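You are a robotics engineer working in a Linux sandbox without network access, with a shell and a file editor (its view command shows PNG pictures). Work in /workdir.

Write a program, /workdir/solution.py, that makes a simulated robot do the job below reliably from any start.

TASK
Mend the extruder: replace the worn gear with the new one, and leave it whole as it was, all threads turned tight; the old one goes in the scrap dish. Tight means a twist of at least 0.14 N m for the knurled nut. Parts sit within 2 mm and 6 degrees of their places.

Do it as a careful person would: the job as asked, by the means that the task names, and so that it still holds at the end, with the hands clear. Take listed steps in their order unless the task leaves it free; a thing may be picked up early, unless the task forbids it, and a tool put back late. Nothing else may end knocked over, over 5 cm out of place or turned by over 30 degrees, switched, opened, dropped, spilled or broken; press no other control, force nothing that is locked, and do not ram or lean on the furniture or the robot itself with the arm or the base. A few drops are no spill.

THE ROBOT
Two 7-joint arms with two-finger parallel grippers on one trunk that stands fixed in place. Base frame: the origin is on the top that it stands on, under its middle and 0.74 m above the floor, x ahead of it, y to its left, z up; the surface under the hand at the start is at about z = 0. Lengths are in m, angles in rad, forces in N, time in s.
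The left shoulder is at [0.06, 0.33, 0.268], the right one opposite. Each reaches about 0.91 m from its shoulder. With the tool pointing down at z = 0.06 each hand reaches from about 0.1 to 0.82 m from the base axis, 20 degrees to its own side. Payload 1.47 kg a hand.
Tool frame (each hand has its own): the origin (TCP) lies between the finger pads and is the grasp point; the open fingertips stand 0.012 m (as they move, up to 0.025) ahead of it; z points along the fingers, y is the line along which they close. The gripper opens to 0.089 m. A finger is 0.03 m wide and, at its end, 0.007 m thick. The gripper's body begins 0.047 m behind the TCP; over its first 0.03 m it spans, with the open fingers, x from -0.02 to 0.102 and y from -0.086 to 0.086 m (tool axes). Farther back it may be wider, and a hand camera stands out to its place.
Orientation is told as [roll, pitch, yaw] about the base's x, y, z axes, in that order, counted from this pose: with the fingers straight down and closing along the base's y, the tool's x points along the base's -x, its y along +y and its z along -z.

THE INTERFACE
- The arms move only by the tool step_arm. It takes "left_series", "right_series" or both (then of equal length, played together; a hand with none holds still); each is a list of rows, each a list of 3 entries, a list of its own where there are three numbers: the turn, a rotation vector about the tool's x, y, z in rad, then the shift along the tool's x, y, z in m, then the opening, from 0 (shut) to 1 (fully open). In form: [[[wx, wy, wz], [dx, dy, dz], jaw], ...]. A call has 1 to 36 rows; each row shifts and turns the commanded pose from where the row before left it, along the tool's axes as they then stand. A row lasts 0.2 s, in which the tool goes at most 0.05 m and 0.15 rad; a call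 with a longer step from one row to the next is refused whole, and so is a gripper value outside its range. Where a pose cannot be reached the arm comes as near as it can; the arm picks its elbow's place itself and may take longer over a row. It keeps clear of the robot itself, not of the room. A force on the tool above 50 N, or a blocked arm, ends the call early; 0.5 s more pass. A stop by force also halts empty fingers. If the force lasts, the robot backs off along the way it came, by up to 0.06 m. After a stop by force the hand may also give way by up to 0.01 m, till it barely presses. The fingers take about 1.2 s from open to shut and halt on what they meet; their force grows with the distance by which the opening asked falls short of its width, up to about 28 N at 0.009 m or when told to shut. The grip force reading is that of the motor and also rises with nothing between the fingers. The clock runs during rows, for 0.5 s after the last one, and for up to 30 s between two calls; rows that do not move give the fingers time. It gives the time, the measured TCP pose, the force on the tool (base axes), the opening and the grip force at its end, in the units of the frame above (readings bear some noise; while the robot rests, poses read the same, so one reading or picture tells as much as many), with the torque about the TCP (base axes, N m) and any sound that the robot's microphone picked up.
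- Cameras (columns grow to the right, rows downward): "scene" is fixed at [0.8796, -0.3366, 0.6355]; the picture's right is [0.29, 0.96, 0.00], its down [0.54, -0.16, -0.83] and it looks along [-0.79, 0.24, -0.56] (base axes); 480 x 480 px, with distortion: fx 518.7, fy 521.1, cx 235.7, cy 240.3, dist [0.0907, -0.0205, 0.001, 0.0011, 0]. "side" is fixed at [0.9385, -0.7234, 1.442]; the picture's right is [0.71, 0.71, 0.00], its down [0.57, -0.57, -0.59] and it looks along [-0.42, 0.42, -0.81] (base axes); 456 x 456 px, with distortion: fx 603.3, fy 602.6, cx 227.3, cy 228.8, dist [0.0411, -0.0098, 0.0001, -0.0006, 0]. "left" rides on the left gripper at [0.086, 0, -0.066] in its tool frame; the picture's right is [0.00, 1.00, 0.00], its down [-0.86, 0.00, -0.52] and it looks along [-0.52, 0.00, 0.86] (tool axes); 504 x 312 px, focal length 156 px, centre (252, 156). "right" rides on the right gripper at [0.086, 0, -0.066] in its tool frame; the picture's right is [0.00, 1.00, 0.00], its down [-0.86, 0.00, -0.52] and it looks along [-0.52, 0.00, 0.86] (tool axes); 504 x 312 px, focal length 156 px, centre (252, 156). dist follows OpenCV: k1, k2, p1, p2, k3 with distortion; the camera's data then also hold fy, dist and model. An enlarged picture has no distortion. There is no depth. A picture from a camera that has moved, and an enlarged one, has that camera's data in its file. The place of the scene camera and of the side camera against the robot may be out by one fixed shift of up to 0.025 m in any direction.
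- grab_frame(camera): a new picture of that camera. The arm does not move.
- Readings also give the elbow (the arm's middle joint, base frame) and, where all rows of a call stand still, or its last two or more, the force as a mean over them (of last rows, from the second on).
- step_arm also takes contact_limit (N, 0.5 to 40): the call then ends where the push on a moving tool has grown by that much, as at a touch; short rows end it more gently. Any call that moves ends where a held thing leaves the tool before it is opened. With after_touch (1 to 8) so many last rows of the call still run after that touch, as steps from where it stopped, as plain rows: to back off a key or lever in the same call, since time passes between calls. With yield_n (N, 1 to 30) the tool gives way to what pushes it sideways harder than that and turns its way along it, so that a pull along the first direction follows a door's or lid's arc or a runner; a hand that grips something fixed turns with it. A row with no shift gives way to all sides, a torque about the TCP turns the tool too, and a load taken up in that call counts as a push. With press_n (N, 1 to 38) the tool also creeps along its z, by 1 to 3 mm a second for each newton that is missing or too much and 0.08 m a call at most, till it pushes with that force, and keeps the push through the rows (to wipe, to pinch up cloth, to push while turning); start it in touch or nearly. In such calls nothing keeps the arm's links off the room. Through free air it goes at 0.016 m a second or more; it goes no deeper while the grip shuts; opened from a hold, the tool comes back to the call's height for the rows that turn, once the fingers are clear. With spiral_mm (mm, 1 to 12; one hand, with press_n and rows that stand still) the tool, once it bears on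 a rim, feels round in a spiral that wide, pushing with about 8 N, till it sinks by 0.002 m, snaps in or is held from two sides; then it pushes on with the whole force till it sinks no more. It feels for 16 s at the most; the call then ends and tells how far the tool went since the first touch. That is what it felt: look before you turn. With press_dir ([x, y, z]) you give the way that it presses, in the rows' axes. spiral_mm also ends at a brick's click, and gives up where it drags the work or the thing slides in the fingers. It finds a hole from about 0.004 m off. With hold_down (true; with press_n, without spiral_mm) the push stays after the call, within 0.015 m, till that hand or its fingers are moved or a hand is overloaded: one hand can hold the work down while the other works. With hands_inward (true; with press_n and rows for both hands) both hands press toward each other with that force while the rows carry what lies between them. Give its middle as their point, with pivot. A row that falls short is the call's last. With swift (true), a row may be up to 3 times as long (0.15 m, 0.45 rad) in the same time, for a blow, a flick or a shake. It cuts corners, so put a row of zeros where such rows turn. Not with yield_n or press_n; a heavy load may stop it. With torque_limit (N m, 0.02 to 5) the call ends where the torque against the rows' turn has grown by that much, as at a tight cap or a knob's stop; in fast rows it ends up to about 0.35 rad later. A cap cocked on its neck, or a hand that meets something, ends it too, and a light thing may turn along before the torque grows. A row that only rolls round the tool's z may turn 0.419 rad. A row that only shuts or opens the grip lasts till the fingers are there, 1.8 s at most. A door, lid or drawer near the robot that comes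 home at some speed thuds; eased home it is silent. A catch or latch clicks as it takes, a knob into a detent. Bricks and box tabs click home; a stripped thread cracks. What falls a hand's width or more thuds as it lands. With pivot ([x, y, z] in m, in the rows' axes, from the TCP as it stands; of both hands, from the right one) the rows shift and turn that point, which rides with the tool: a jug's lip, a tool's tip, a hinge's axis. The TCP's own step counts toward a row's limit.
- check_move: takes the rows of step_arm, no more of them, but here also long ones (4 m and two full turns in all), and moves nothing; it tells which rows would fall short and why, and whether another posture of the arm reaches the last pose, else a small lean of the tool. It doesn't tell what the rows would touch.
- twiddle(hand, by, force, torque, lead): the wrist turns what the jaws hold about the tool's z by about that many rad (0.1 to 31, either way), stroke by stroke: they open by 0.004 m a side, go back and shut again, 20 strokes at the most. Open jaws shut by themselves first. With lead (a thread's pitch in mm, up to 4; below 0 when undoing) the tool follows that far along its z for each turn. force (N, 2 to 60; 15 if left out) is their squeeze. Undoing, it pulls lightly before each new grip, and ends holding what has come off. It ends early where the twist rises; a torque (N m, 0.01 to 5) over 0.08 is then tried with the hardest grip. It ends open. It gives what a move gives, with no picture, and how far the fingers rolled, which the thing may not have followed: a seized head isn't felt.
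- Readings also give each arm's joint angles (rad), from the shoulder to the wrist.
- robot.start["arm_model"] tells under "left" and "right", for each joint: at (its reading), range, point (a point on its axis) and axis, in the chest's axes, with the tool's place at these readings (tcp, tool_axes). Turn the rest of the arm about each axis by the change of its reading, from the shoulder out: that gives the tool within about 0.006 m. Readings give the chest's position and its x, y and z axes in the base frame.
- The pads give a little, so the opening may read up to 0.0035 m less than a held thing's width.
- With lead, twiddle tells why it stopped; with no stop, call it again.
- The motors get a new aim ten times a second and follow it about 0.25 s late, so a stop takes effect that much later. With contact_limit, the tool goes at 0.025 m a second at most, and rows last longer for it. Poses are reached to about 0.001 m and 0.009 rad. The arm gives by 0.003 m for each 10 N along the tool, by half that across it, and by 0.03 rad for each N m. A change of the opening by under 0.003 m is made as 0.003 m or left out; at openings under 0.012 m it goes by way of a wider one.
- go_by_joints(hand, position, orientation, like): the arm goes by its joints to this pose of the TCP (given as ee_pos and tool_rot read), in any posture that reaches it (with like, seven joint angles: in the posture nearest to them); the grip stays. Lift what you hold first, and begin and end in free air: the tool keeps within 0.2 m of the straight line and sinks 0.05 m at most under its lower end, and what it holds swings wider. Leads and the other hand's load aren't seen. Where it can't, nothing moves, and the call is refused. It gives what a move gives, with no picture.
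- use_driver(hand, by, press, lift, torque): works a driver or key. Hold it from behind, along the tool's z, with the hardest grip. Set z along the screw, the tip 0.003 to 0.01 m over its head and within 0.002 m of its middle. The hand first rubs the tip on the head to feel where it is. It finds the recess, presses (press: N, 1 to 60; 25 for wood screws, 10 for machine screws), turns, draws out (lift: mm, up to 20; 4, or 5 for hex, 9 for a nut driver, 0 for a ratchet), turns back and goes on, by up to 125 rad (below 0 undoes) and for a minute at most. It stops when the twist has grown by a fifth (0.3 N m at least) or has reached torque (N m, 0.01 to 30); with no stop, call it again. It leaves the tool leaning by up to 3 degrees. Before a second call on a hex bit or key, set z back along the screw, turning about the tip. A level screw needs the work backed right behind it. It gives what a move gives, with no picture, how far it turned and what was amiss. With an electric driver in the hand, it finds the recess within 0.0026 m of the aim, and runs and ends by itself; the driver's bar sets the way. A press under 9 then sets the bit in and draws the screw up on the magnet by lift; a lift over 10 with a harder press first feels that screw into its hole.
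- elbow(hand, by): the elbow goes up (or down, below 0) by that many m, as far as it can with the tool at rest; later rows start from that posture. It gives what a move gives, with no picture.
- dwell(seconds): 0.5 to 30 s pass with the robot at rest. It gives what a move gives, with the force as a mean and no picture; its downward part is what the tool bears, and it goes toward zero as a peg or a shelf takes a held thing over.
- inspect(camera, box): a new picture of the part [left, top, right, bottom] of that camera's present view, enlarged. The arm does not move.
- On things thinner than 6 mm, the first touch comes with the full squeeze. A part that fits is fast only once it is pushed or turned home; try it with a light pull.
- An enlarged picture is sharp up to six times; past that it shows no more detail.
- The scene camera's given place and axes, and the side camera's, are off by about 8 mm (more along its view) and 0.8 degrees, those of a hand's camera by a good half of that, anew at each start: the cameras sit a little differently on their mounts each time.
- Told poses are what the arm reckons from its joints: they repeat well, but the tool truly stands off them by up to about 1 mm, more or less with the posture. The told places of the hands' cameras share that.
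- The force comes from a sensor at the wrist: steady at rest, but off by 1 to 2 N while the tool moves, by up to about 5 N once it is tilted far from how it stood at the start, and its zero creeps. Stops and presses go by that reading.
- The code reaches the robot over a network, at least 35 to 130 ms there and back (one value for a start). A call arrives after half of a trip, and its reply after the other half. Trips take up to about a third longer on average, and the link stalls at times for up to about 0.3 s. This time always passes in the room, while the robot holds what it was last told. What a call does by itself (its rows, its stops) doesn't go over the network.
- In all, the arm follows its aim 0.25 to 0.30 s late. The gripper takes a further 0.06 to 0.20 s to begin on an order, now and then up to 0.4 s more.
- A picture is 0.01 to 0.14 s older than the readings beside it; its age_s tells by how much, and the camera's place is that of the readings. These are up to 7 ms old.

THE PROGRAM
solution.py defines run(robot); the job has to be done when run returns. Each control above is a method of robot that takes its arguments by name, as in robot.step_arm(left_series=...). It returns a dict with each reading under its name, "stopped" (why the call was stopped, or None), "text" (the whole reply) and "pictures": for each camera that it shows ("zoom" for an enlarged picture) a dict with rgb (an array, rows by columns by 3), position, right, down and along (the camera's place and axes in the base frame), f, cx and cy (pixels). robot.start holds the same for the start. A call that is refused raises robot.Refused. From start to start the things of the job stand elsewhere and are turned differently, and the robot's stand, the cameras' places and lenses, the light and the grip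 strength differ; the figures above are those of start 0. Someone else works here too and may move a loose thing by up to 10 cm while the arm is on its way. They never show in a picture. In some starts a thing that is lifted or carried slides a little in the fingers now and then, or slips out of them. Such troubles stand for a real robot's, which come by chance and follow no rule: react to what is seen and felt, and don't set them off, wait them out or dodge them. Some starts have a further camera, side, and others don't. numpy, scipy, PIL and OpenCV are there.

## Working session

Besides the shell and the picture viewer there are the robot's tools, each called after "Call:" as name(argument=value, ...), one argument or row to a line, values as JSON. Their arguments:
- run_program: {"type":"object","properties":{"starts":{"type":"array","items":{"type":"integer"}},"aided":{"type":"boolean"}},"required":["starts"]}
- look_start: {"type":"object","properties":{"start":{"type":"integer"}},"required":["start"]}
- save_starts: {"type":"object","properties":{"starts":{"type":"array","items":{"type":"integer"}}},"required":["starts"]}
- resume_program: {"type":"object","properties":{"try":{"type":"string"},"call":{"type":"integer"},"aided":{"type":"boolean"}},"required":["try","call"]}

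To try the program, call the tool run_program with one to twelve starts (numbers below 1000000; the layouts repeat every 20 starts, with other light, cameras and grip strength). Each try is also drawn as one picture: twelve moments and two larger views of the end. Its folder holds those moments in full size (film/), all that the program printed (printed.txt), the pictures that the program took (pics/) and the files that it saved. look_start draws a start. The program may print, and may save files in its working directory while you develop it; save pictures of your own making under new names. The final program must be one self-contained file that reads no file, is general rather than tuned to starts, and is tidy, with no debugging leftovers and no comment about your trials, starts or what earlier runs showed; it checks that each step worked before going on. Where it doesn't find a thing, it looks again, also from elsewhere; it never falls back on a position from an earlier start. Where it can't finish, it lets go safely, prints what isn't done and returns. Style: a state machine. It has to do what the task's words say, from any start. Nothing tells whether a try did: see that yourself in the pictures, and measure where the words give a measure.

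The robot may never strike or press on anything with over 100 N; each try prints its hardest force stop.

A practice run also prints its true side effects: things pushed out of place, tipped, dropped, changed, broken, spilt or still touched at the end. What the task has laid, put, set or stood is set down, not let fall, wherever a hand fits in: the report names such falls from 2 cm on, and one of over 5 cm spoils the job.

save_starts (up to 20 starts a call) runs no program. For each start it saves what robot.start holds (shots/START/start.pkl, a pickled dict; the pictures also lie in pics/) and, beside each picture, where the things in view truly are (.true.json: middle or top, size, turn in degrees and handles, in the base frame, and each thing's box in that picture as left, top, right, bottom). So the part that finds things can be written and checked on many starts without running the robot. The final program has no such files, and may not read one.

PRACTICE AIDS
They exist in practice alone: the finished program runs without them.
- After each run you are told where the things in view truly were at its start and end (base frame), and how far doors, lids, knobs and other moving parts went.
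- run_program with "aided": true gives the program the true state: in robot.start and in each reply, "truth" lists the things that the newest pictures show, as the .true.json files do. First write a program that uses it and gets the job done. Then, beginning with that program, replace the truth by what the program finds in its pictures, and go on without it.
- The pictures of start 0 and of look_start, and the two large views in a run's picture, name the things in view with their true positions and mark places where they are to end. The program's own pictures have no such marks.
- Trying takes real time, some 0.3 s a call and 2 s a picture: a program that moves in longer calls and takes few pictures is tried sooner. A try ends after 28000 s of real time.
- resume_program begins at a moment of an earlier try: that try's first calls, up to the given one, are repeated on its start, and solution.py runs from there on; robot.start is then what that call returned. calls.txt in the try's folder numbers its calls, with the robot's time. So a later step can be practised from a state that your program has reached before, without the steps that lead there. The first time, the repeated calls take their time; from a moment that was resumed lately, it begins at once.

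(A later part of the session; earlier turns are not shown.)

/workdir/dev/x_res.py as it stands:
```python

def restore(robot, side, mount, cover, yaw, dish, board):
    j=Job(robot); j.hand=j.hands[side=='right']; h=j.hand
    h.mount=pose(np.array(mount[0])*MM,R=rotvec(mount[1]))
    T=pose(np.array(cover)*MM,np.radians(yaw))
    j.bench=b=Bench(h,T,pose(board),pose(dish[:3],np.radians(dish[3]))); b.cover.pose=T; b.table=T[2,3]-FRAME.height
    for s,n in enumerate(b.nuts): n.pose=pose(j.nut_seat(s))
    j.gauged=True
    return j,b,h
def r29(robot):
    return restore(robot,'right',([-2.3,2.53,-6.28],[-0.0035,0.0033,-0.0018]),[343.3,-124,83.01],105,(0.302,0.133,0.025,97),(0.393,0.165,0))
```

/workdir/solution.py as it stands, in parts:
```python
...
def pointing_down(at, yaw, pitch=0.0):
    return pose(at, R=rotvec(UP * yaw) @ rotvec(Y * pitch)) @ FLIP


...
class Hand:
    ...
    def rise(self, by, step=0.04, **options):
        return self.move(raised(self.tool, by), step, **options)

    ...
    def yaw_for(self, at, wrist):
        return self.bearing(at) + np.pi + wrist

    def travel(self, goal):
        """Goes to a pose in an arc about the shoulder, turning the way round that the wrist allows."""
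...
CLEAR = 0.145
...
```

```bash
cd /workdir && awk '$1>68' runs/035_start20/log.txt | cut -c1-190 | head -20; echo; awk '$1>88' runs/035_start23/log.txt | cut -c1-190 | grep -v detect | head -80
```

```text
   69.6      . l [ 373.7 -312.8  144.6] y-2.97 wr1.32 q3 0.18 ex0.19 F [ 0.1 -0.1  0. ] Tz 0.0 w 0.0459  
   70.5      . l [ 373.6 -312.8  144.6] y-2.97 wr1.32 q3 0.17 ex0.19 F [ 0.2  0.  -0.1] Tz 0.0 w 0.0459  
   70.5 GET new gear
   71.4      . l [ 373.6 -312.9  144.6] y-2.97 wr1.32 q3 0.17 ex0.19 F [ 0.2  0.  -0.1] Tz 0.0 w 0.0459  
   71.4    detect GEAR v22 q0.11 [ 358.5  -320.82  142.88] yaw 3.7 tilt [-6.3 -0.9]
   71.4    accept new gear v22 False q0.14 [ 361.3  -319.68  134.04] yaw -176.7 tilt [5.8 1.9]
   71.4   HUNT new gear [ 0.375 -0.315  0.145]
   74.6      . l [ 354.8 -270.4  199.4] y2.01 wr0.09 q3 0.32 ex0.19 F [ 0.3  0.3 -0.2] Tz 0.01 w 0.0459  
   74.6    detect GEAR v24 q0.91 [ 353.84 -335.04    8.27] yaw -0.5 tilt [0.  0.4]
   74.6    accept new gear v24 True q0.91 [ 353.84 -335.04    8.27] yaw -0.5 tilt [0.  0.4]
   77.8      . l [ 353.8 -314.3  160.3] y2.92 wr0.95 q3 0.15 ex0.18 F [0.  0.1 0. ] Tz -0.01 w 0.0459  
   77.8    accept new gear v25 True q0.82 [ 353.93 -334.69    7.87] yaw -0.5 tilt [-0.1  0.2]
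   78.8      . l [ 353.8 -314.2  160.6] y2.92 wr0.95 q3 0.15 ex0.18 F [ 0.2  0.  -0.1] Tz 0.0 w 0.0459  
   79.8      . l [ 353.5 -316.   157.9] y2.99 wr1.01 q3 0.11 ex0.18 F [0.1 0.2 0.2] Tz 0.0 w 0.0459  
   79.8 TROUBLE the hand cannot reach the place
   79.8 STATE recover 0 min elbow x 0.066
   80.8      . l [ 353.5 -316.   157.9] y2.99 wr1.01 q3 0.11 ex0.18 F [0.2 0.2 0.1] Tz 0.0 w 0.054  
   81.7      . l [ 352.7 -316.3  155.8] y2.92 wr0.93 q3 0.07 ex0.18 F [ 0.7 -0.4 -0.3] Tz 0.01 w 0.054  
   81.7    accept new gear v26 True q0.85 [ 354.29 -335.05    7.86] yaw -0.5 tilt [-0.2  0.3]
   83.2      . l [ 352.7 -316.4  155.8] y2.92 wr0.93 q3 0.07 ex0.18 F [ 0.3  0.  -0.2] Tz 0.0 w 0.0459  

   88.2      . r [271.2 -90.  145.7] y2.94 wr-0.71 q3 0.72 ex-0.06 F [ 0.7  0.  -0.1] Tz 0.01 w 0.0464  
   90.4      . r [271.5 -87.8 249.1] y-2.29 wr0.23 q3 0.41 ex-0.06 F [ 0.4 -0.1 -0.3] Tz 0.0 w 0.0464  
   90.4 GET new gear
   92.7      . r [270.1 -90.2 145.7] y2.96 wr-0.70 q3 0.72 ex-0.06 F [ 0.2  0.  -0.2] Tz 0.0 w 0.0464  
   92.7    accept new gear v31 False q0.12 [268.   -88.93 136.42] yaw -175.0 tilt [ 1.4 -1.4]
   92.7   HUNT new gear [ 0.27  -0.09   0.145]
   95.4      . r [270.1 -89.  199.6] y-2.29 wr0.23 q3 0.46 ex-0.05 F [0.3 0.2 0. ] Tz 0.01 w 0.0464  
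   95.4    accept new gear v33 True q0.89 [289.3  -54.8    1.24] yaw 174.7 tilt [0.9 0.8]
   95.4   STUDY [ 0.2892 -0.0549  0.0057]
   99.9      . r [288.6 -54.9 144.7] y-0.26 wr2.05 q3 0.18 ex0.03 F [ 0.2 -0.2  0.3] Tz 0.01 w 0.0464  
  103.6      . r [290.  -54.3 144.8] y-2.27 wr0.12 q3 0.44 ex0.02 F [ 0.5 -0.2  0.3] Tz 0.02 w 0.0464  
  107.2      . r [290.4 -54.5 145.1] y2.01 wr-1.76 q3 0.77 ex-0.01 F [0.2 0.1 0. ] Tz 0.01 w 0.0464  
  107.2    accept new gear v35 True q0.79 [288.81 -55.39  -0.51] yaw 174.7 tilt [ 0.2 -0.1]
  107.2   TIP [288.81 -55.39  -0.51] yaw 174.7 tilt [ 0.2 -0.1]
  107.2    lanes 60 [(array([0.195 , 0.205 , 0.0004]), np.float64(6.06521251859872))]
  110.0      . r [290.3 -54.7 145. ] y2.02 wr-1.76 q3 0.77 ex-0.01 F [ 0.1  0.2 -0.1] Tz 0.01 w 0.0464  
  115.2      . r [284.5 -41.8 145. ] y-1.30 wr0.82 q3 0.53 ex0.05 F [0.  0.1 0. ] Tz 0.0 w 0.0464  
  119.5      . r [284.8 -42.4  52.5] y-1.30 wr0.62 q3 0.53 ex0.11 F [0.5 0.1 0.2] Tz -0.01 w 0.0464  
  121.4      . r [286.7 -45.7  32.5] y-1.29 wr0.59 q3 0.51 ex0.13 F [-0.1  0.2  1.1] Tz 0.02 w 0.0464 stopped in row 6 (right hand): FORCE 
  121.4 TROUBLE a finger met something beside the new gear
  121.4 STATE recover 0 min elbow x -0.2371
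  122.6      . r [286.  -46.1  32.3] y-1.29 wr0.59 q3 0.51 ex0.13 F [ 0.2 -0.1  0.1] Tz 0.01 w 0.0543  
  127.8      . r [286.5 -46.7 144.9] y-1.29 wr0.84 q3 0.52 ex0.05 F [ 0.2 -0.1  0. ] Tz 0.0 w 0.0543  
  127.8   STUDY [ 0.2888 -0.0554  0.004 ]
  130.3      . r [289.6 -55.  145.5] y-0.27 wr2.07 q3 0.27 ex0.03 F [0.3 0.1 0.4] Tz 0.01 w 0.0543  
  134.0      . r [289.1 -55.3 145.1] y-2.27 wr0.15 q3 0.52 ex0.01 F [ 0.3 -0.1  0.1] Tz 0.0 w 0.0543  
  137.6      . r [289.1 -55.1 145.1] y2.01 wr-1.70 q3 0.86 ex-0.02 F [ 0.3 -0.3  0.2] Tz 0.01 w 0.0543  
  137.6    accept new gear v38 True q0.80 [288.85 -55.25  -0.65] yaw 174.7 tilt [ 0.2 -0.1]
  137.6   TIP [288.85 -55.25  -0.65] yaw 174.7 tilt [ 0.2 -0.1]
  137.6    lanes 60 [(array([0.195 , 0.205 , 0.0004]), np.float64(6.06521251859872))]
  140.8      . r [289.1 -55.  145. ] y2.02 wr-1.70 q3 0.86 ex-0.02 F [0.3 0.  0. ] Tz 0.0 w 0.0464  
  143.6      . r [302.  -53.6 145.6] y-2.99 wr-0.49 q3 0.64 ex0.06 F [0.4 0.2 0. ] Tz 0.01 w 0.0464  
  147.9      . r [302.  -52.6  51. ] y-2.99 wr-0.60 q3 0.63 ex0.14 F [ 0.4 -0.3  0.2] Tz -0.01 w 0.0464  
  149.7      . r [299.4 -53.8  32. ] y-2.98 wr-0.61 q3 0.62 ex0.15 F [-0.4 -0.1  1.8] Tz 0.01 w 0.0464 stopped in row 5 (right hand): FORCE 
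  149.7 TROUBLE a finger met something beside the new gear
  149.7 STATE recover 0 min elbow x -0.2371
  150.9      . r [299.3 -53.8  32. ] y-2.98 wr-0.61 q3 0.62 ex0.15 F [0.4 0.  0. ] Tz 0.0 w 0.0543  
  156.1      . r [297.7 -54.2 145.1] y-2.98 wr-0.47 q3 0.62 ex0.06 F [ 0.3  0.  -0.1] Tz -0.01 w 0.0543  
  156.1   STUDY [ 0.2888 -0.0552  0.0038]
  158.9      . r [289.6 -55.3 144.7] y2.01 wr-1.72 q3 0.84 ex-0.02 F [ 0.2 -0.1  0.1] Tz 0.0 w 0.0543  
  162.6      . r [288.1 -54.5 144.6] y-2.27 wr0.14 q3 0.50 ex0.01 F [ 0.1 -0.2 -0.2] Tz 0.0 w 0.0543  
  166.3      . r [288.3 -54.5 144.3] y-0.27 wr2.05 q3 0.23 ex0.03 F [0.2 0.1 0. ] Tz 0.0 w 0.0543  
  166.3    accept new gear v41 True q0.81 [288.84 -55.26  -0.58] yaw 174.7 tilt [0.1 0.1]
  166.3   TIP [288.84 -55.26  -0.58] yaw 174.7 tilt [0.1 0.1]
  166.3    lanes 60 [(array([0.195 , 0.205 , 0.0004]), np.float64(6.06521251859872))]
  169.2      . r [288.4 -54.4 144.3] y-0.27 wr2.05 q3 0.23 ex0.03 F [ 0.2 -0.2 -0.2] Tz 0.0 w 0.0464  
  172.8      . r [296.4 -43.8 145. ] y-2.11 wr0.14 q3 0.45 ex0.08 F [0.2 0.1 0.1] Tz -0.01 w 0.0464  
  177.1      . r [296.  -43.6  52.7] y-2.11 wr0.04 q3 0.44 ex0.13 F [0.4 0.1 0.3] Tz -0.01 w 0.0464  
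  178.9      . r [293.9 -47.9  27.4] y-2.12 wr-0.00 q3 0.42 ex0.15 F [0.3 0.1 0.2] Tz 0.0 w 0.0464  
  180.3      . r [293.1 -48.3  27.7] y-2.12 wr-0.00 q3 0.43 ex0.15 F [ 0.1 -0.2  1.3] Tz -0.01 w 0.0343  
  182.3      . r [293.2 -47.9  47.2] y-2.12 wr0.03 q3 0.44 ex0.13 F [0.4 0.1 0. ] Tz 0.0 w 0.0343  
  182.3    grip new gear v43 False q0.26 [  2.47   0.01 -29.33] yaw -63.3 tilt [-11.4   0. ] | at [288.91 -55.24  18.93]
  190.5      . r [292.9 -48.1 144.3] y-2.12 wr0.15 q3 0.45 ex0.07 F [ 0.3 -0.2  0.1] Tz -0.01 w 0.0343  
  194.1      . r [229.3 180.5 145.8] y-0.37 wr1.28 q3 0.74 ex0.17 F [ 0.3 -0.1  0.3] Tz 0.0 w 0.0343  
  196.6      . r [217.5 200.  145.6] y-0.22 wr1.98 q3 1.02 ex0.32 F [ 0.  -0.1 -0.2] Tz -0.04 w 0.0343  
  201.2      . r [215.9 200.1  42.4] y-0.21 wr2.09 q3 0.91 ex0.33 F [-0.2 -0.4  0. ] Tz -0.07 w 0.0343  
  203.3      . r [217.1 200.   30.3] y-0.22 wr2.10 q3 0.90 ex0.33 F [-0.6  0.6  2.1] Tz -0.05 w 0.0343  
  204.2      . r [217.1 199.9  30.1] y-0.22 wr2.10 q3 0.90 ex0.33 F [-0.2 -0.1  0.2] Tz -0.03 w 0.04  
  206.2      . r [216.7 199.6  60.6] y-0.22 wr2.07 q3 0.93 ex0.33 F [-0.1  0.   0.3] Tz -0.02 w 0.04  
  207.4      . r [216.9 200.  144. ] y-0.22 wr1.99 q3 1.00 ex0.32 F [-0.3 -0.5  0.6] Tz -0.11 w 0.04  
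  209.6      . r [216.1 200.8 145.3] y-0.22 wr1.63 q3 0.85 ex0.21 F [ 0.  -0.1  0.3] Tz -0.01 w 0.04  
  209.6   TIPPED [190.68 205.98  18.27] yaw -32.3 tilt [-55.   12.5]
  209.6   STUDY [0.195  0.205  0.0191]
  210.4      . r [216.3 200.5 145. ] y-0.22 wr1.63 q3 0.85 ex0.21 F [ 0.3 -0.1  0.3] Tz 0.0 w 0.04  
  211.3      . r [216.3 200.6 145. ] y-0.22 wr1.63 q3 0.85 ex0.21 F [ 0.2 -0.1  0.2] Tz -0.01 w 0.04  
  212.2      . r [216.3 200.6 145. ] y-0.22 wr1.63 q3 0.85 ex0.21 F [ 0.2 -0.1  0. ] Tz 0.0 w 0.04  
  212.2    accept new gear v45 False q0.17 [213.9  204.9   25.79] yaw 1.3 tilt [37.4  2.1]
  212.2   HUNT new gear [0.1907 0.206  0.0183]
  214.8      . r [216.3 200.6 145. ] y-0.22 wr1.63 q3 0.85 ex0.21 F [0.2 0.1 0. ] Tz 0.01 w 0.04  
  214.8    accept new gear v48 True q1.00 [222.95 200.99  18.36] yaw 1.5 tilt [-0.  -0.2]
  216.4      . r [216.3 200.6 145. ] y-0.22 wr1.63 q3 0.85 ex0.21 F [ 0.2 -0.2  0.2] Tz -0.01 w 0.04  
  216.4    accept new gear v49 True q1.00 [222.93 200.98  18.43] yaw 1.5 tilt [-0.  -0.3]
  217.6      . r [216.  200.5 145.1] y-0.22 wr1.63 q3 0.85 ex0.21 F [0.3 0.  0.5] Tz 0.0 w 0.0459  
  218.4      . r [216.  200.6 145.1] y-0.22 wr1.63 q3 0.85 ex0.21 F [0.2 0.  0.1] Tz 0.0 w 0.0459  
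  218.4 TROUBLE the hand cannot reach the place
  218.4 STATE recover 0 min elbow x -0.2371
  219.6      . r [216.  200.6 145.1] y-0.22 wr1.63 q3 0.85 ex0.21 F [ 0.1 -0.1  0. ] Tz 0.0 w 0.054  
  220.4      . r [216.  200.6 145.1] y-0.22 wr1.63 q3 0.85 ex0.21 F [ 0.2 -0.1  0.1] Tz 0.0 w 0.054  
  220.4    accept new gear v50 True q1.00 [223.16 201.2   18.6 ] yaw 1.5 tilt [-0.  -0.2]
  221.5      . r [216.  200.6 145.1] y-0.22 wr1.63 q3 0.85 ex0.21 F [ 0.1 -0.3  0.3] Tz -0.01 w 0.0459  
```

View /workdir/runs/035_start23/film.png

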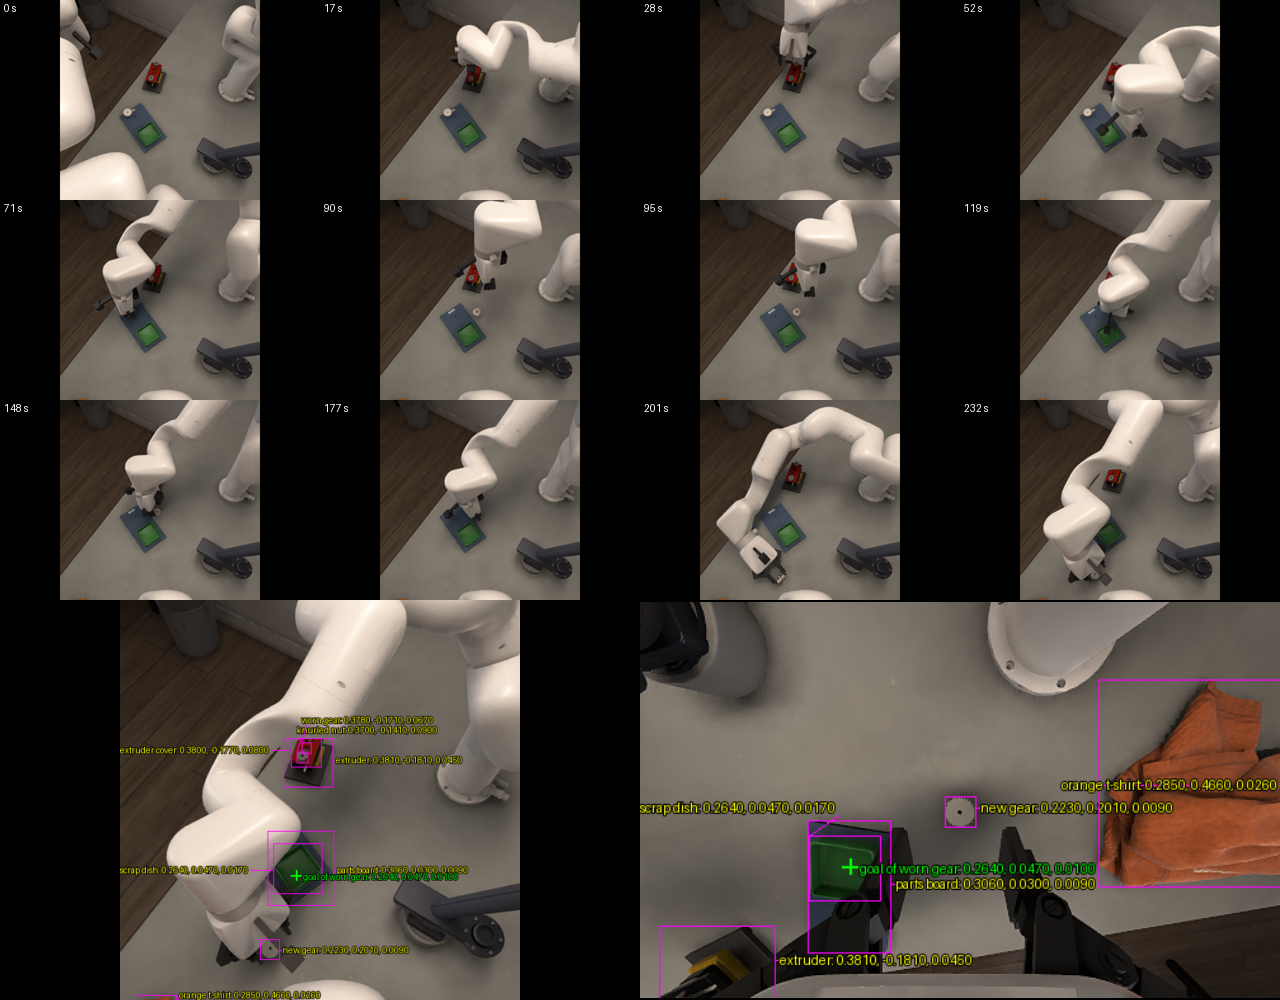

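```bash
cd /workdir && grep "\. r" runs/035_start23/log.txt | head -24 | cut -c1-120; echo; grep "\. r" runs/028_start23/log.txt | head -18 | cut -c1-120; diff <(sed -n '/def travel/,/def spin/p' dev/src_before_flip/d_hand.py) <(sed -n '/def travel/,/def spin/p' src/d_hand.py)
```

```text
    0.0      . r [ 248.7 -683.6  264.6] y-0.00 wr-1.91 q3 0.57 ex0.09 F [0. 0. 0.] Tz 0.0 w 0.0888  
   10.7      . r [ 331.5 -195.2  159.7] y-2.68 wr0.38 q3 0.70 ex-0.07 F [0.2 0.1 0.2] Tz -0.01 w 0.0888  
   14.8      . r [ 380.7 -172.7  149.3] y1.30 wr-1.65 q3 1.20 ex-0.03 F [0.1 0.  0.1] Tz 0.0 w 0.0888  
   17.4      . r [ 381.  -171.9  149.3] y2.10 wr-1.19 q3 1.29 ex-0.07 F [ 0.  -0.2 -0.3] Tz 0.0 w 0.0888  
   19.4      . r [ 380.3 -173.8  190.5] y2.50 wr-0.66 q3 0.93 ex-0.03 F [ 0.2 -0.2  0.1] Tz -0.01 w 0.0888  
   21.8      . r [ 380.2 -172.2  148.7] y-2.69 wr0.27 q3 0.82 ex0.00 F [0. 0. 0.] Tz 0.0 w 0.0888  
   23.3      . r [ 380.7 -173.   150.6] y-2.69 wr-0.00 q3 0.95 ex0.11 F [0.4 0.3 0.1] Tz 0.0 w 0.0888  
   26.3      . r [ 379.5 -172.3  149.6] y-1.58 wr1.32 q3 0.68 ex0.01 F [ 0.2 -0.1  0.1] Tz 0.0 w 0.0888  
   28.2      . r [ 380.8 -173.1  149.1] y-1.19 wr2.05 q3 0.38 ex0.04 F [-0.2  0.1  0. ] Tz -0.01 w 0.0888  
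   30.2      . r [ 380.9 -172.4  149.1] y-1.09 wr1.45 q3 0.83 ex0.01 F [0.  0.3 0.2] Tz 0.0 w 0.0888  
   32.5      . r [ 380.7 -173.3  150.1] y-0.39 wr2.42 q3 0.43 ex0.02 F [0. 0. 0.] Tz 0.0 w 0.0888  
   39.0      . r [ 379.7 -175.9  239.7] y1.99 wr-1.06 q3 0.94 ex-0.05 F [0.2 0.  0.2] Tz 0.0 w 0.0888  
   42.1      . r [ 380.1 -176.6  239.3] y-2.69 wr0.32 q3 0.70 ex-0.04 F [0.2 0.1 0.1] Tz 0.01 w 0.0888  
   45.1      . r [ 380.2 -176.4  239.3] y-1.10 wr1.76 q3 0.42 ex-0.02 F [0.3 0.  0.2] Tz 0.0 w 0.0888  
   47.7      . r [295.3  23.5 199.5] y-2.16 wr0.21 q3 1.09 ex0.02 F [0.3 0.  0. ] Tz 0.01 w 0.0888  
   51.9      . r [198.2  25.5 200.1] y-1.94 wr0.38 q3 0.99 ex-0.06 F [-0.3 -0.2 -0.3] Tz 0.0 w 0.0888  
   54.0      . r [296.3 -96.5 199.4] y-2.36 wr0.38 q3 0.74 ex-0.07 F [0.  0.1 0.1] Tz 0.0 w 0.0888  
   59.7      . r [296.2 144.  199.9] y-2.04 wr-0.28 q3 1.08 ex0.19 F [ 0.2 -0.2  0.3] Tz 0.01 w 0.0888  
   63.1      . r [415.2  24.6 200. ] y-2.36 wr-0.19 q3 1.05 ex0.17 F [-0.2  0.2  0. ] Tz 0.0 w 0.0888  
   65.0      . r [389.   17.3 145.5] y-2.27 wr-0.16 q3 1.08 ex0.17 F [ 0.1 -0.2  0.3] Tz 0.01 w 0.0888  
   66.7      . r [389.3  16.8 145. ] y-2.27 wr-0.16 q3 1.08 ex0.17 F [ 0.4 -0.1  0. ] Tz 0.0 w 0.0464  
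   67.5      . r [389.4  16.8 145.1] y-2.28 wr-0.16 q3 1.09 ex0.17 F [0.3 0.1 0.2] Tz 0.01 w 0.0464  
   71.2      . r [388.3  15.5  65.7] y-2.27 wr-0.30 q3 0.90 ex0.22 F [0.  0.1 0.2] Tz 0.01 w 0.0464  
   72.8      . r [390.   16.5  43.4] y-2.27 wr-0.35 q3 0.83 ex0.23 F [ 0.1  0.1 -0.1] Tz 0.01 w 0.0464  

    0.0      . r [ 248.7 -683.6  264.6] y-0.00 wr-1.91 q3 0.57 ex0.09 F [0. 0. 0.] Tz 0.0 w 0.0888  
   10.1      . r [ 331.7 -193.9  159.4] y-2.68 wr0.35 q3 0.66 ex-0.06 F [-0.2 -0.1 -0.4] Tz 0.0 w 0.0888  
   14.3      . r [ 380.9 -173.4  149.8] y1.29 wr-1.70 q3 1.18 ex-0.03 F [0.2 0.3 0. ] Tz -0.01 w 0.0888  
   16.9      . r [ 380.4 -172.7  149.9] y2.10 wr-1.23 q3 1.26 ex-0.06 F [ 0.   0.  -0.1] Tz 0.0 w 0.0888  
   18.9      . r [ 381.3 -173.   189.1] y2.49 wr-0.71 q3 0.90 ex-0.03 F [ 0.1 -0.1  0.2] Tz 0.0 w 0.0888  
   21.3      . r [ 380.3 -172.4  150.2] y-2.69 wr0.26 q3 0.77 ex0.00 F [ 0.  -0.2  0.2] Tz 0.0 w 0.0888  
   22.7      . r [ 380.8 -173.3  149. ] y-2.69 wr-0.01 q3 0.89 ex0.11 F [ 0.1 -0.2  0.2] Tz -0.01 w 0.0888  
   25.8      . r [ 379.3 -172.8  149.8] y-1.58 wr1.31 q3 0.64 ex0.01 F [-0.2  0.2  0. ] Tz 0.0 w 0.0888  
   27.8      . r [ 380.5 -173.1  149.6] y-1.19 wr2.04 q3 0.35 ex0.04 F [ 0.1  0.2 -0.2] Tz 0.0 w 0.0888  
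   29.8      . r [ 380.4 -172.7  150.1] y-1.09 wr1.44 q3 0.78 ex0.01 F [0. 0. 0.] Tz 0.0 w 0.0888  
   32.1      . r [ 380.9 -172.5  148.8] y-0.39 wr2.41 q3 0.40 ex0.02 F [ 0.3 -0.2  0.1] Tz 0.01 w 0.0888  
   38.5      . r [ 380.1 -176.5  238.7] y1.98 wr-1.10 q3 0.92 ex-0.05 F [0.1 0.3 0.1] Tz -0.01 w 0.0888  
   41.6      . r [ 380.3 -177.3  239.8] y-2.69 wr0.30 q3 0.67 ex-0.03 F [0.2 0.3 0. ] Tz 0.0 w 0.0888  
   44.6      . r [ 379.8 -175.9  240.3] y-1.09 wr1.76 q3 0.39 ex-0.02 F [ 0.   0.  -0.1] Tz 0.0 w 0.0888  
   47.7      . r [ 378.7 -176.5  144. ] y-2.70 wr0.25 q3 0.75 ex0.01 F [-0.1  0.1  0. ] Tz 0.01 w 0.0888  
   48.6      . r [ 389.3 -212.1  144.8] y-2.80 wr0.24 q3 0.70 ex0.01 F [0.2 0.1 0.3] Tz 0.0 w 0.0888  
   50.3      . r [ 389.2 -212.1  144.7] y-2.80 wr0.24 q3 0.70 ex0.01 F [ 0.2  0.1 -0.1] Tz 0.0 w 0.0343  
   51.1      . r [ 389.1 -212.2  144.6] y-2.80 wr0.24 q3 0.70 ex0.01 F [0.3 0.  0.1] Tz 0.01 w 0.0343  
1,11c1,15
<     def travel(self, goal, **options):
<         """Goes straight to a pose, turning the way round that the wrist allows."""
<         start = self.tool
<         middle = self.yaw_for(place(start), self.wrist)
<         yaws = (middle + wrap(heading(start) - middle),
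<                 self.yaw_for(place(goal), self.wrist_for(place(goal), heading(goal))))
<         leans = [turn_of(inverse(pointing_down(STILL, yaw)) @ T) for yaw, T in zip(yaws, (start, goal))]
<         a, b = (np.r_[place(T), yaw, lean] for T, yaw, lean in zip((start, goal), yaws, leans))
<         count = int(max(length((b - a)[:3]) / 0.04, (abs(b - a)[3] + length((b - a)[4:])) / 0.14)) + 1
<         way = np.linspace(a, b, count + 1)
<         return self.follow([pointing_down(w[:3], w[3]) @ pose(R=rotvec(w[4:])) for w in way], **options)
---
>     def travel(self, goal):
>         """Goes to a pose in an arc about the shoulder, turning the way round that the wrist allows."""
>         def polar(T, wrist):
>             at = place(T)
>             lean = turn_of(inverse(pointing_down(ZERO, self.yaw_for(at, wrist))) @ T)
>             return np.r_[self.bearing(at), length(flat(at - self.shoulder)), at[2], wrist, lean]
> 
>         def tool(bearing, reach, z, wrist, *lean):
>             at = flat(self.shoulder) + reach * radial(bearing) + UP * z
>             return pointing_down(at, self.yaw_for(at, wrist)) @ pose(R=rotvec(lean))
>         now = self.wrist + wrap(self.wrist_for(place(self.tool), heading(self.tool)) - self.wrist)
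>         a, b = polar(self.tool, now), polar(goal, self.wrist_for(place(goal), heading(goal)))
>         bearing, reach, z, wrist, *lean = b - a
>         far, turn = length([bearing * max(a[1], b[1]), reach, z]), abs(bearing + wrist) + length(lean)
>         self.follow([tool(*way) for way in np.linspace(a, b, int(max(far / 0.04, turn / 0.14)) + 2)])
```

```bash
cd /workdir && grep "\. l" runs/035_start23/log.txt | head | cut -c1-120; echo; grep "\. l" runs/028_start23/log.txt | head -5 | cut -c1-120; for r in runs/028* runs/027*; do head -2 $r/log.txt | cut -c14-80 | tr '\n' ' '; sed -n '4,16p' $r/log.txt | grep " \. " | cut -c14-80 | tail -1; done
```

```text
    0.0      . l [520.8  28.2 318.8] y-0.00 wr-2.48 q3 0.47 ex0.18 F [0. 0. 0.] Tz 0.0 w 0.0888  
    4.9      . l [380.1 549.3 300. ] y1.27 wr-2.44 q3 -0.13 ex0.02 F [ 0.  -0.1 -0.2] Tz 0.01 w 0.0888  

    0.0      . l [520.8  28.2 318.8] y-0.00 wr-2.48 q3 0.47 ex0.18 F [0. 0. 0.] Tz 0.0 w 0.0888  
    4.3      . l [380.1 549.5 298.7] y1.27 wr-2.43 q3 -0.16 ex0.02 F [-0.5 -0.1 -0.1] Tz 0.0 w 0.0888  
. l [461.5  31.3 325. ] y-0.00 wr-2.49 q3 0.18 ex0.12 F [0. 0. 0.]  . r [ 472.6 -373.   286.7] y-0.00 wr-2.77 q3 0.91 ex0.07 F [0. 0. 0 . r [ 380.6 -549.2  298.9] y-0.23 wr-2.58 q3 0.59 ex0.07 F [0.1 0. 
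. l [387.3 -59.  285.6] y-0.00 wr-2.26 q3 0.10 ex0.11 F [0. 0. 0.]  . r [ 396.3 -501.7  296. ] y-0.00 wr-2.51 q3 0.46 ex0.04 F [0. 0. 0 . r [ 379.6 -549.   299.6] y0.03 wr-2.39 q3 0.38 ex0.05 F [ 0.1 -0.
. l [520.8  28.2 318.8] y-0.00 wr-2.48 q3 0.47 ex0.18 F [0. 0. 0.]  . r [ 248.7 -683.6  264.6] y-0.00 wr-1.91 q3 0.57 ex0.09 F [0. 0. 0 . l [380.1 549.5 298.7] y1.27 wr-2.43 q3 -0.16 ex0.02 F [-0.5 -0.1 
. l [451.6 283.7 265.7] y0.00 wr-2.52 q3 -1.04 ex0.08 F [0. 0. 0.]  . r [ 430.4 -169.6  267.5] y0.00 wr2.56 q3 -0.67 ex0.07 F [0. 0. 0. . l [381.8 551.  300.2] y1.22 wr-1.96 q3 -1.01 ex-0.04 F [ 0.   0.1
. l [428.6 174.7 304.4] y-0.00 wr-2.68 q3 -0.26 ex0.04 F [0. 0. 0.] . r [ 403.1 -227.1  305.7] y-0.00 wr2.42 q3 -0.79 ex0.06 F [0. 0. 0 . l [380.1 550.6 300.1] y1.07 wr-2.44 q3 -0.67 ex-0.01 F [ 0.2 -0.2
. l [365.7 140.5 343.3] y-0.00 wr-2.42 q3 -0.40 ex0.04 F [0. 0. 0.] . r [ 333.3 -206.1  349.2] y-0.00 wr2.41 q3 -0.43 ex0.01 F [0. 0. 0 . l [379.8 550.6 300.3] y1.33 wr-2.05 q3 -0.88 ex-0.03 F [ 0.4 -0.1
. l [317.6  42.3 366. ] y-0.00 wr-2.32 q3 0.08 ex0.03 F [0. 0. 0.]  . r [ 347.6 -305.1  340.1] y0.00 wr2.40 q3 -0.67 ex0.02 F [0. 0. 0. . l [381.6 550.3 300.7] y1.42 wr-2.11 q3 -0.63 ex-0.01 F [0.  0.6 0
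. l [446.3 122.5 288.5] y-0.00 wr-2.60 q3 -0.39 ex0.08 F [0. 0. 0.] . r [ 400.2 -296.2  365.4] y-0.00 wr2.51 q3 -0.76 ex0.05 F [0. 0. 0 . l [378.2 549.3 299.5] y1.15 wr-2.29 q3 -0.79 ex-0.02 F [-0.3  0.3
. l [380.9  87.6 306. ] y-0.00 wr-2.45 q3 -0.17 ex0.05 F [0. 0. 0.] . r [ 406.8 -219.6  306.2] y0.00 wr2.41 q3 -0.80 ex0.07 F [0. 0. 0. . l [380.2 550.7 300.2] y1.30 wr-2.20 q3 -0.72 ex-0.01 F [ 0.1 -0.4
. l [388.1  49.6 333.9] y-0.00 wr-2.45 q3 0.09 ex0.06 F [0. 0. 0.]  . r [ 466.6 -438.8  269.2] y0.00 wr-2.65 q3 0.93 ex0.08 F [0. 0. 0. . r [ 380.  -549.3  299.6] y-0.10 wr-2.42 q3 0.64 ex0.08 F [-0.1  0
. l [412.2 209.5 305.1] y-0.00 wr-2.72 q3 -0.28 ex0.02 F [0. 0. 0.] . r [ 420.8 -194.   312.3] y-0.00 wr2.42 q3 -0.84 ex0.08 F [0. 0. 0 . l [379.1 551.4 300.1] y1.03 wr-2.48 q3 -0.68 ex-0.01 F [ 0.2  0. 
. l [386.4  62.  332.1] y-0.00 wr-2.46 q3 0.05 ex0.05 F [0. 0. 0.]  . r [ 425.1 -323.8  300.6] y-0.00 wr-2.74 q3 0.81 ex0.02 F [0. 0. 0 . r [ 378.6 -551.1  301.7] y-0.21 wr-2.56 q3 0.56 ex0.07 F [-0.1 -0
. l [387.1  61.  317.3] y-0.00 wr-2.46 q3 0.05 ex0.06 F [0. 0. 0.]  . r [ 397.1 -399.7  314.6] y-0.00 wr-2.60 q3 0.62 ex0.02 F [0. 0. 0 . r [ 379.  -550.7  299.5] y-0.06 wr-2.44 q3 0.49 ex0.06 F [ 0.3 -0
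. l [399.9 233.3 299.3] y0.00 wr-2.35 q3 -0.83 ex0.07 F [0. 0. 0.]  . r [378.6 -99.4 316.1] y-0.00 wr2.47 q3 -0.18 ex0.04 F [0. 0. 0.]  . l [379.9 549.8 300.8] y1.39 wr-1.77 q3 -1.01 ex-0.04 F [-0.2 -0.3
. l [462.9  -4.2 318.2] y-0.00 wr-2.43 q3 0.13 ex0.14 F [0. 0. 0.]  . r [ 406.3 -376.3  313.8] y-0.00 wr-2.65 q3 0.67 ex0.02 F [0. 0. 0 . r [ 379.5 -550.8  299.6] y-0.12 wr-2.50 q3 0.50 ex0.06 F [-0.1  0
. l [389.1  48.7 290. ] y0.00 wr-2.45 q3 0.13 ex0.06 F [0. 0. 0.] T . r [ 380.6 -262.5  359.9] y-0.00 wr2.43 q3 -0.70 ex0.05 F [0. 0. 0 . r [ 380.4 -550.   299.8] y-1.31 wr1.86 q3 -1.01 ex-0.04 F [0.2 0.
. l [460.8 -41.7 257.5] y-0.00 wr-2.38 q3 0.12 ex0.15 F [0. 0. 0.]  . r [ 342.3 -470.5  347.1] y-0.00 wr-2.47 q3 0.35 ex0.00 F [0. 0. 0 . r [ 381.1 -550.4  300. ] y0.07 wr-2.37 q3 0.34 ex0.05 F [-0.7  0.
. l [484.4 388.7 310. ] y-0.00 wr2.89 q3 0.62 ex0.07 F [0. 0. 0.] T . r [462.9   1.2 362.7] y-0.00 wr2.43 q3 0.17 ex0.14 F [0. 0. 0.] T . l [380.6 550.1 299.6] y0.35 wr2.79 q3 0.34 ex0.05 F [ 0.1  0.  -0
```

```bash
cd /workdir && grep -n "ex-0\.[12]" runs/035_start23/log.txt | cut -c1-200; grep -n -B4 -A3 "ex-0\.2" runs/035_start23/log.txt | cut -c1-160
```

```text
73:   84.0      . r [270.5 -89.5 145. ] y2.94 wr-1.75 q3 1.92 ex-0.24 F [ 0.5  0.1 -0.8] Tz -0.01 w 0.0343  
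74:   85.2      . r [270.5 -89.5 144.9] y2.94 wr-1.75 q3 1.92 ex-0.24 F [ 0.4  0.  -0.6] Tz 0.01 w 0.0464  ['heard: thud']
69-   77.4      . r [388.8  16.3  61.7] y-2.27 wr-0.30 q3 0.88 ex0.22 F [ 0.   0.1 -0.1] Tz 0.01 w 0.0343  
70-   77.4    grip new gear v30 True q0.82 [ -0.71  -0.26 -18.18] yaw 129.9 tilt [ 0.5 -0.3] | at [389.44  17.12  43.88]
71-   78.7      . r [388.7  16.2 144.1] y-2.27 wr-0.15 q3 1.07 ex0.17 F [ 0.4 -0.3 -0.2] Tz 0.01 w 0.0343  
72-   80.9      . r [269.6 -89.5 144.7] y2.93 wr-0.57 q3 0.93 ex-0.09 F [ 0.5 -0.3 -0.4] Tz 0.01 w 0.0343  
73:   84.0      . r [270.5 -89.5 145. ] y2.94 wr-1.75 q3 1.92 ex-0.24 F [ 0.5  0.1 -0.8] Tz -0.01 w 0.0343  
74:   85.2      . r [270.5 -89.5 144.9] y2.94 wr-1.75 q3 1.92 ex-0.24 F [ 0.4  0.  -0.6] Tz 0.01 w 0.0464  ['heard: thud']
75-   88.2      . r [271.2 -90.  145.7] y2.94 wr-0.71 q3 0.72 ex-0.06 F [ 0.7  0.  -0.1] Tz 0.01 w 0.0464  
76-   90.4      . r [271.5 -87.8 249.1] y-2.29 wr0.23 q3 0.41 ex-0.06 F [ 0.4 -0.1 -0.3] Tz 0.0 w 0.0464  
77-   90.4 GET new gear
```

```bash
cd /workdir && grep -n "209\.\|210\." runs/035_start23/calls.txt; cat > dev/x_a.py <<'EOF'

def run(robot):
    h=Hand(robot,'right')
    at=np.array([0.195,0.205,CLEAR])
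    h.travel(pointing_down(at,h.yaw_for(at,2))); print(h.text)
    h.rise(0.05); print(h.text)
    at=np.array([0.3,0.0,0.2])
    h.travel(pointing_down(at,h.yaw_for(at,0))); print(h.text)
EOF
cat src/[a-g]_*.py dev/log.py dev/x_res.py dev/x_a.py > solution.py
```

```text
120:120 209.6 s step_arm
121:121 210.4 s step_arm
122:122 210.5 s inspect
```

Call:
resume_program(
  try="035_start23",
  call=120,
)

```text
start 23: the program ran to its end; ended at 216 s after 4 calls; force stops 0; side effects: none; picture: runs/036_start23/film.png
truly, at the start (base frame, m): extruder middle [0.381, -0.181, 0.045], turned 105.0 degrees; new gear middle [0.389, 0.016, 0.015], turned -85.0 degrees; extruder cover middle [0.38, -0.177, 0.08], turned 105.0 degrees; knurled nut middle [0.389, -0.212, 0.09], turned 105.0 degrees; knurled nut middle [0.37, -0.141, 0.09], turned 105.0 degrees; worn gear middle [0.378, -0.171, 0.067], turned 105.0 degrees; scrap dish top [0.264, 0.047, 0.01], turned -112.0 degrees; parts board middle [0.305, 0.03, 0.009], turned 68.0 degrees; scrap dish middle [0.264, 0.047, 0.017], turned 68.0 degrees
truly, at the end (base frame, m): extruder middle [0.381, -0.181, 0.045], turned 105.0 degrees; new gear middle [0.223, 0.201, 0.009], turned -41.0 degrees; extruder cover middle [0.38, -0.177, 0.08], turned 105.0 degrees; knurled nut middle [0.389, -0.212, 0.09], turned 105.0 degrees; knurled nut middle [0.37, -0.141, 0.09], turned 105.0 degrees; worn gear middle [0.378, -0.171, 0.067], turned 105.0 degrees; scrap dish top [0.264, 0.047, 0.01], turned -112.0 degrees; scrap dish middle [0.264, 0.047, 0.017], turned 68.0 degrees; parts board middle [0.306, 0.03, 0.009], turned 68.0 degrees; orange t-shirt middle [0.285, 0.466, 0.026], its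 own corners (two of the hem, then the upper outer ends) [[0.374, 0.419, 0.002], [0.257, 0.537, 0.002], [0.238, 0.515, 0.016], [0.307, 0.392, 0.001]], the middle of its top edge [0.177, 0.53, 0.008], 20% lying open
eft_tool_rot: [-0.003, -0.002, 1.264]
left_contact_force: [0.4, -0.3, -0.2]
left_wrist_torque: [0.04, 0.06, 0.01]
left_grip_width: 0.0888
left_gripper_force: 0.1
left_joint angles: [-0.443, -0.312, -0.136, 2.149, -0.042, 1.3, -2.44]
left_elbow: [0.0198, 0.3189, 0.5631]
right_ee_pos: [0.2167, 0.2006, 0.1451]
right_tool_rot: [-0.003, 0.312, -0.216]
right_contact_force: [0.2, -0.2, 0.0]
right_wrist_torque: [0.02, 0.02, 0.0]
right_grip_width: 0.04
right_gripper_force: 0.0
right_joint angles: [0.459, 0.555, 0.848, 1.775, -0.113, 1.023, -1.628]
right_elbow: [0.2071, -0.2128, 0.4989]
right hand out of reach, approached as far as the arm can: row 1 (row 1: the arm would meet the other arm; short by 0.003 m and 0.087 rad)
right joints allow a turn about the tool's z of: [5.061, -1.92]
chest position: [-0.0002, 0.0001, 0.2679]
chest axes: [[1.0, 0.0, 0.0], [0.0, 1.0, 0.0], [0.0, 0.0, 1.0]]
clock: 211.6
left_ee_pos: [0.3805, 0.5491, 0.3001]
left_tool_rot: [-0.003, -0.002, 1.264]
left_contact_force: [0.4, -0.3, -0.2]
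left_wrist_torque: [0.06, 0.07, 0.0]
left_grip_width: 0.0888
left_gripper_force: 0.0
left_joint angles: [-0.443, -0.312, -0.136, 2.149, -0.042, 1.3, -2.44]
left_elbow: [0.0198, 0.3189, 0.5631]
right_ee_pos: [0.2158, 0.2003, 0.195]
right_tool_rot: [-0.002, 0.311, -0.213]
right_contact_force: [0.4, -0.5, 0.2]
right_wrist_torque: [0.06, 0.03, -0.01]
right_grip_width: 0.04
right_gripper_force: 0.1
right_joint angles: [0.436, 0.492, 0.887, 1.71, -0.073, 1.138, -1.632]
right_elbow: [0.1949, -0.2219, 0.5098]
right joints allow a turn about the tool's z of: [4.887, -1.92]
chest position: [-0.0002, 0.0001, 0.2679]
chest axes: [[1.0, 0.0, 0.0], [0.0, 1.0, 0.0], [0.0, 0.0, 1.0]]
clock: 215.6
left_ee_pos: [0.3805, 0.5491, 0.3001]
left_tool_rot: [-0.003, -0.002, 1.264]
left_contact_force: [0.4, -0.4, -0.3]
left_wrist_torque: [0.06, 0.06, 0.0]
left_grip_width: 0.0888
left_gripper_force: 0.3
left_joint angles: [-0.443, -0.312, -0.136, 2.149, -0.042, 1.3, -2.44]
left_elbow: [0.0198, 0.3189, 0.5631]
right_ee_pos: [0.3003, 0.0, 0.2001]
right_tool_rot: [0.003, -0.002, -2.199]
right_contact_force: [0.4, -0.2, 0.2]
right_wrist_torque: [0.03, 0.04, 0.0]
right_grip_width: 0.04
right_gripper_force: 0.0
right_joint angles: [0.159, -0.234, 0.747, 2.304, 0.182, 1.019, -0.148]
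right_elbow: [0.0241, -0.3001, 0.5621]
right joints allow a turn about the tool's z of: [3.84, -2.967]
chest position: [-0.0002, 0.0001, 0.2679]
chest axes: [[1.0, 0.0, 0.0], [0.0, 1.0, 0.0], [0.0, 0.0, 1.0]]
```

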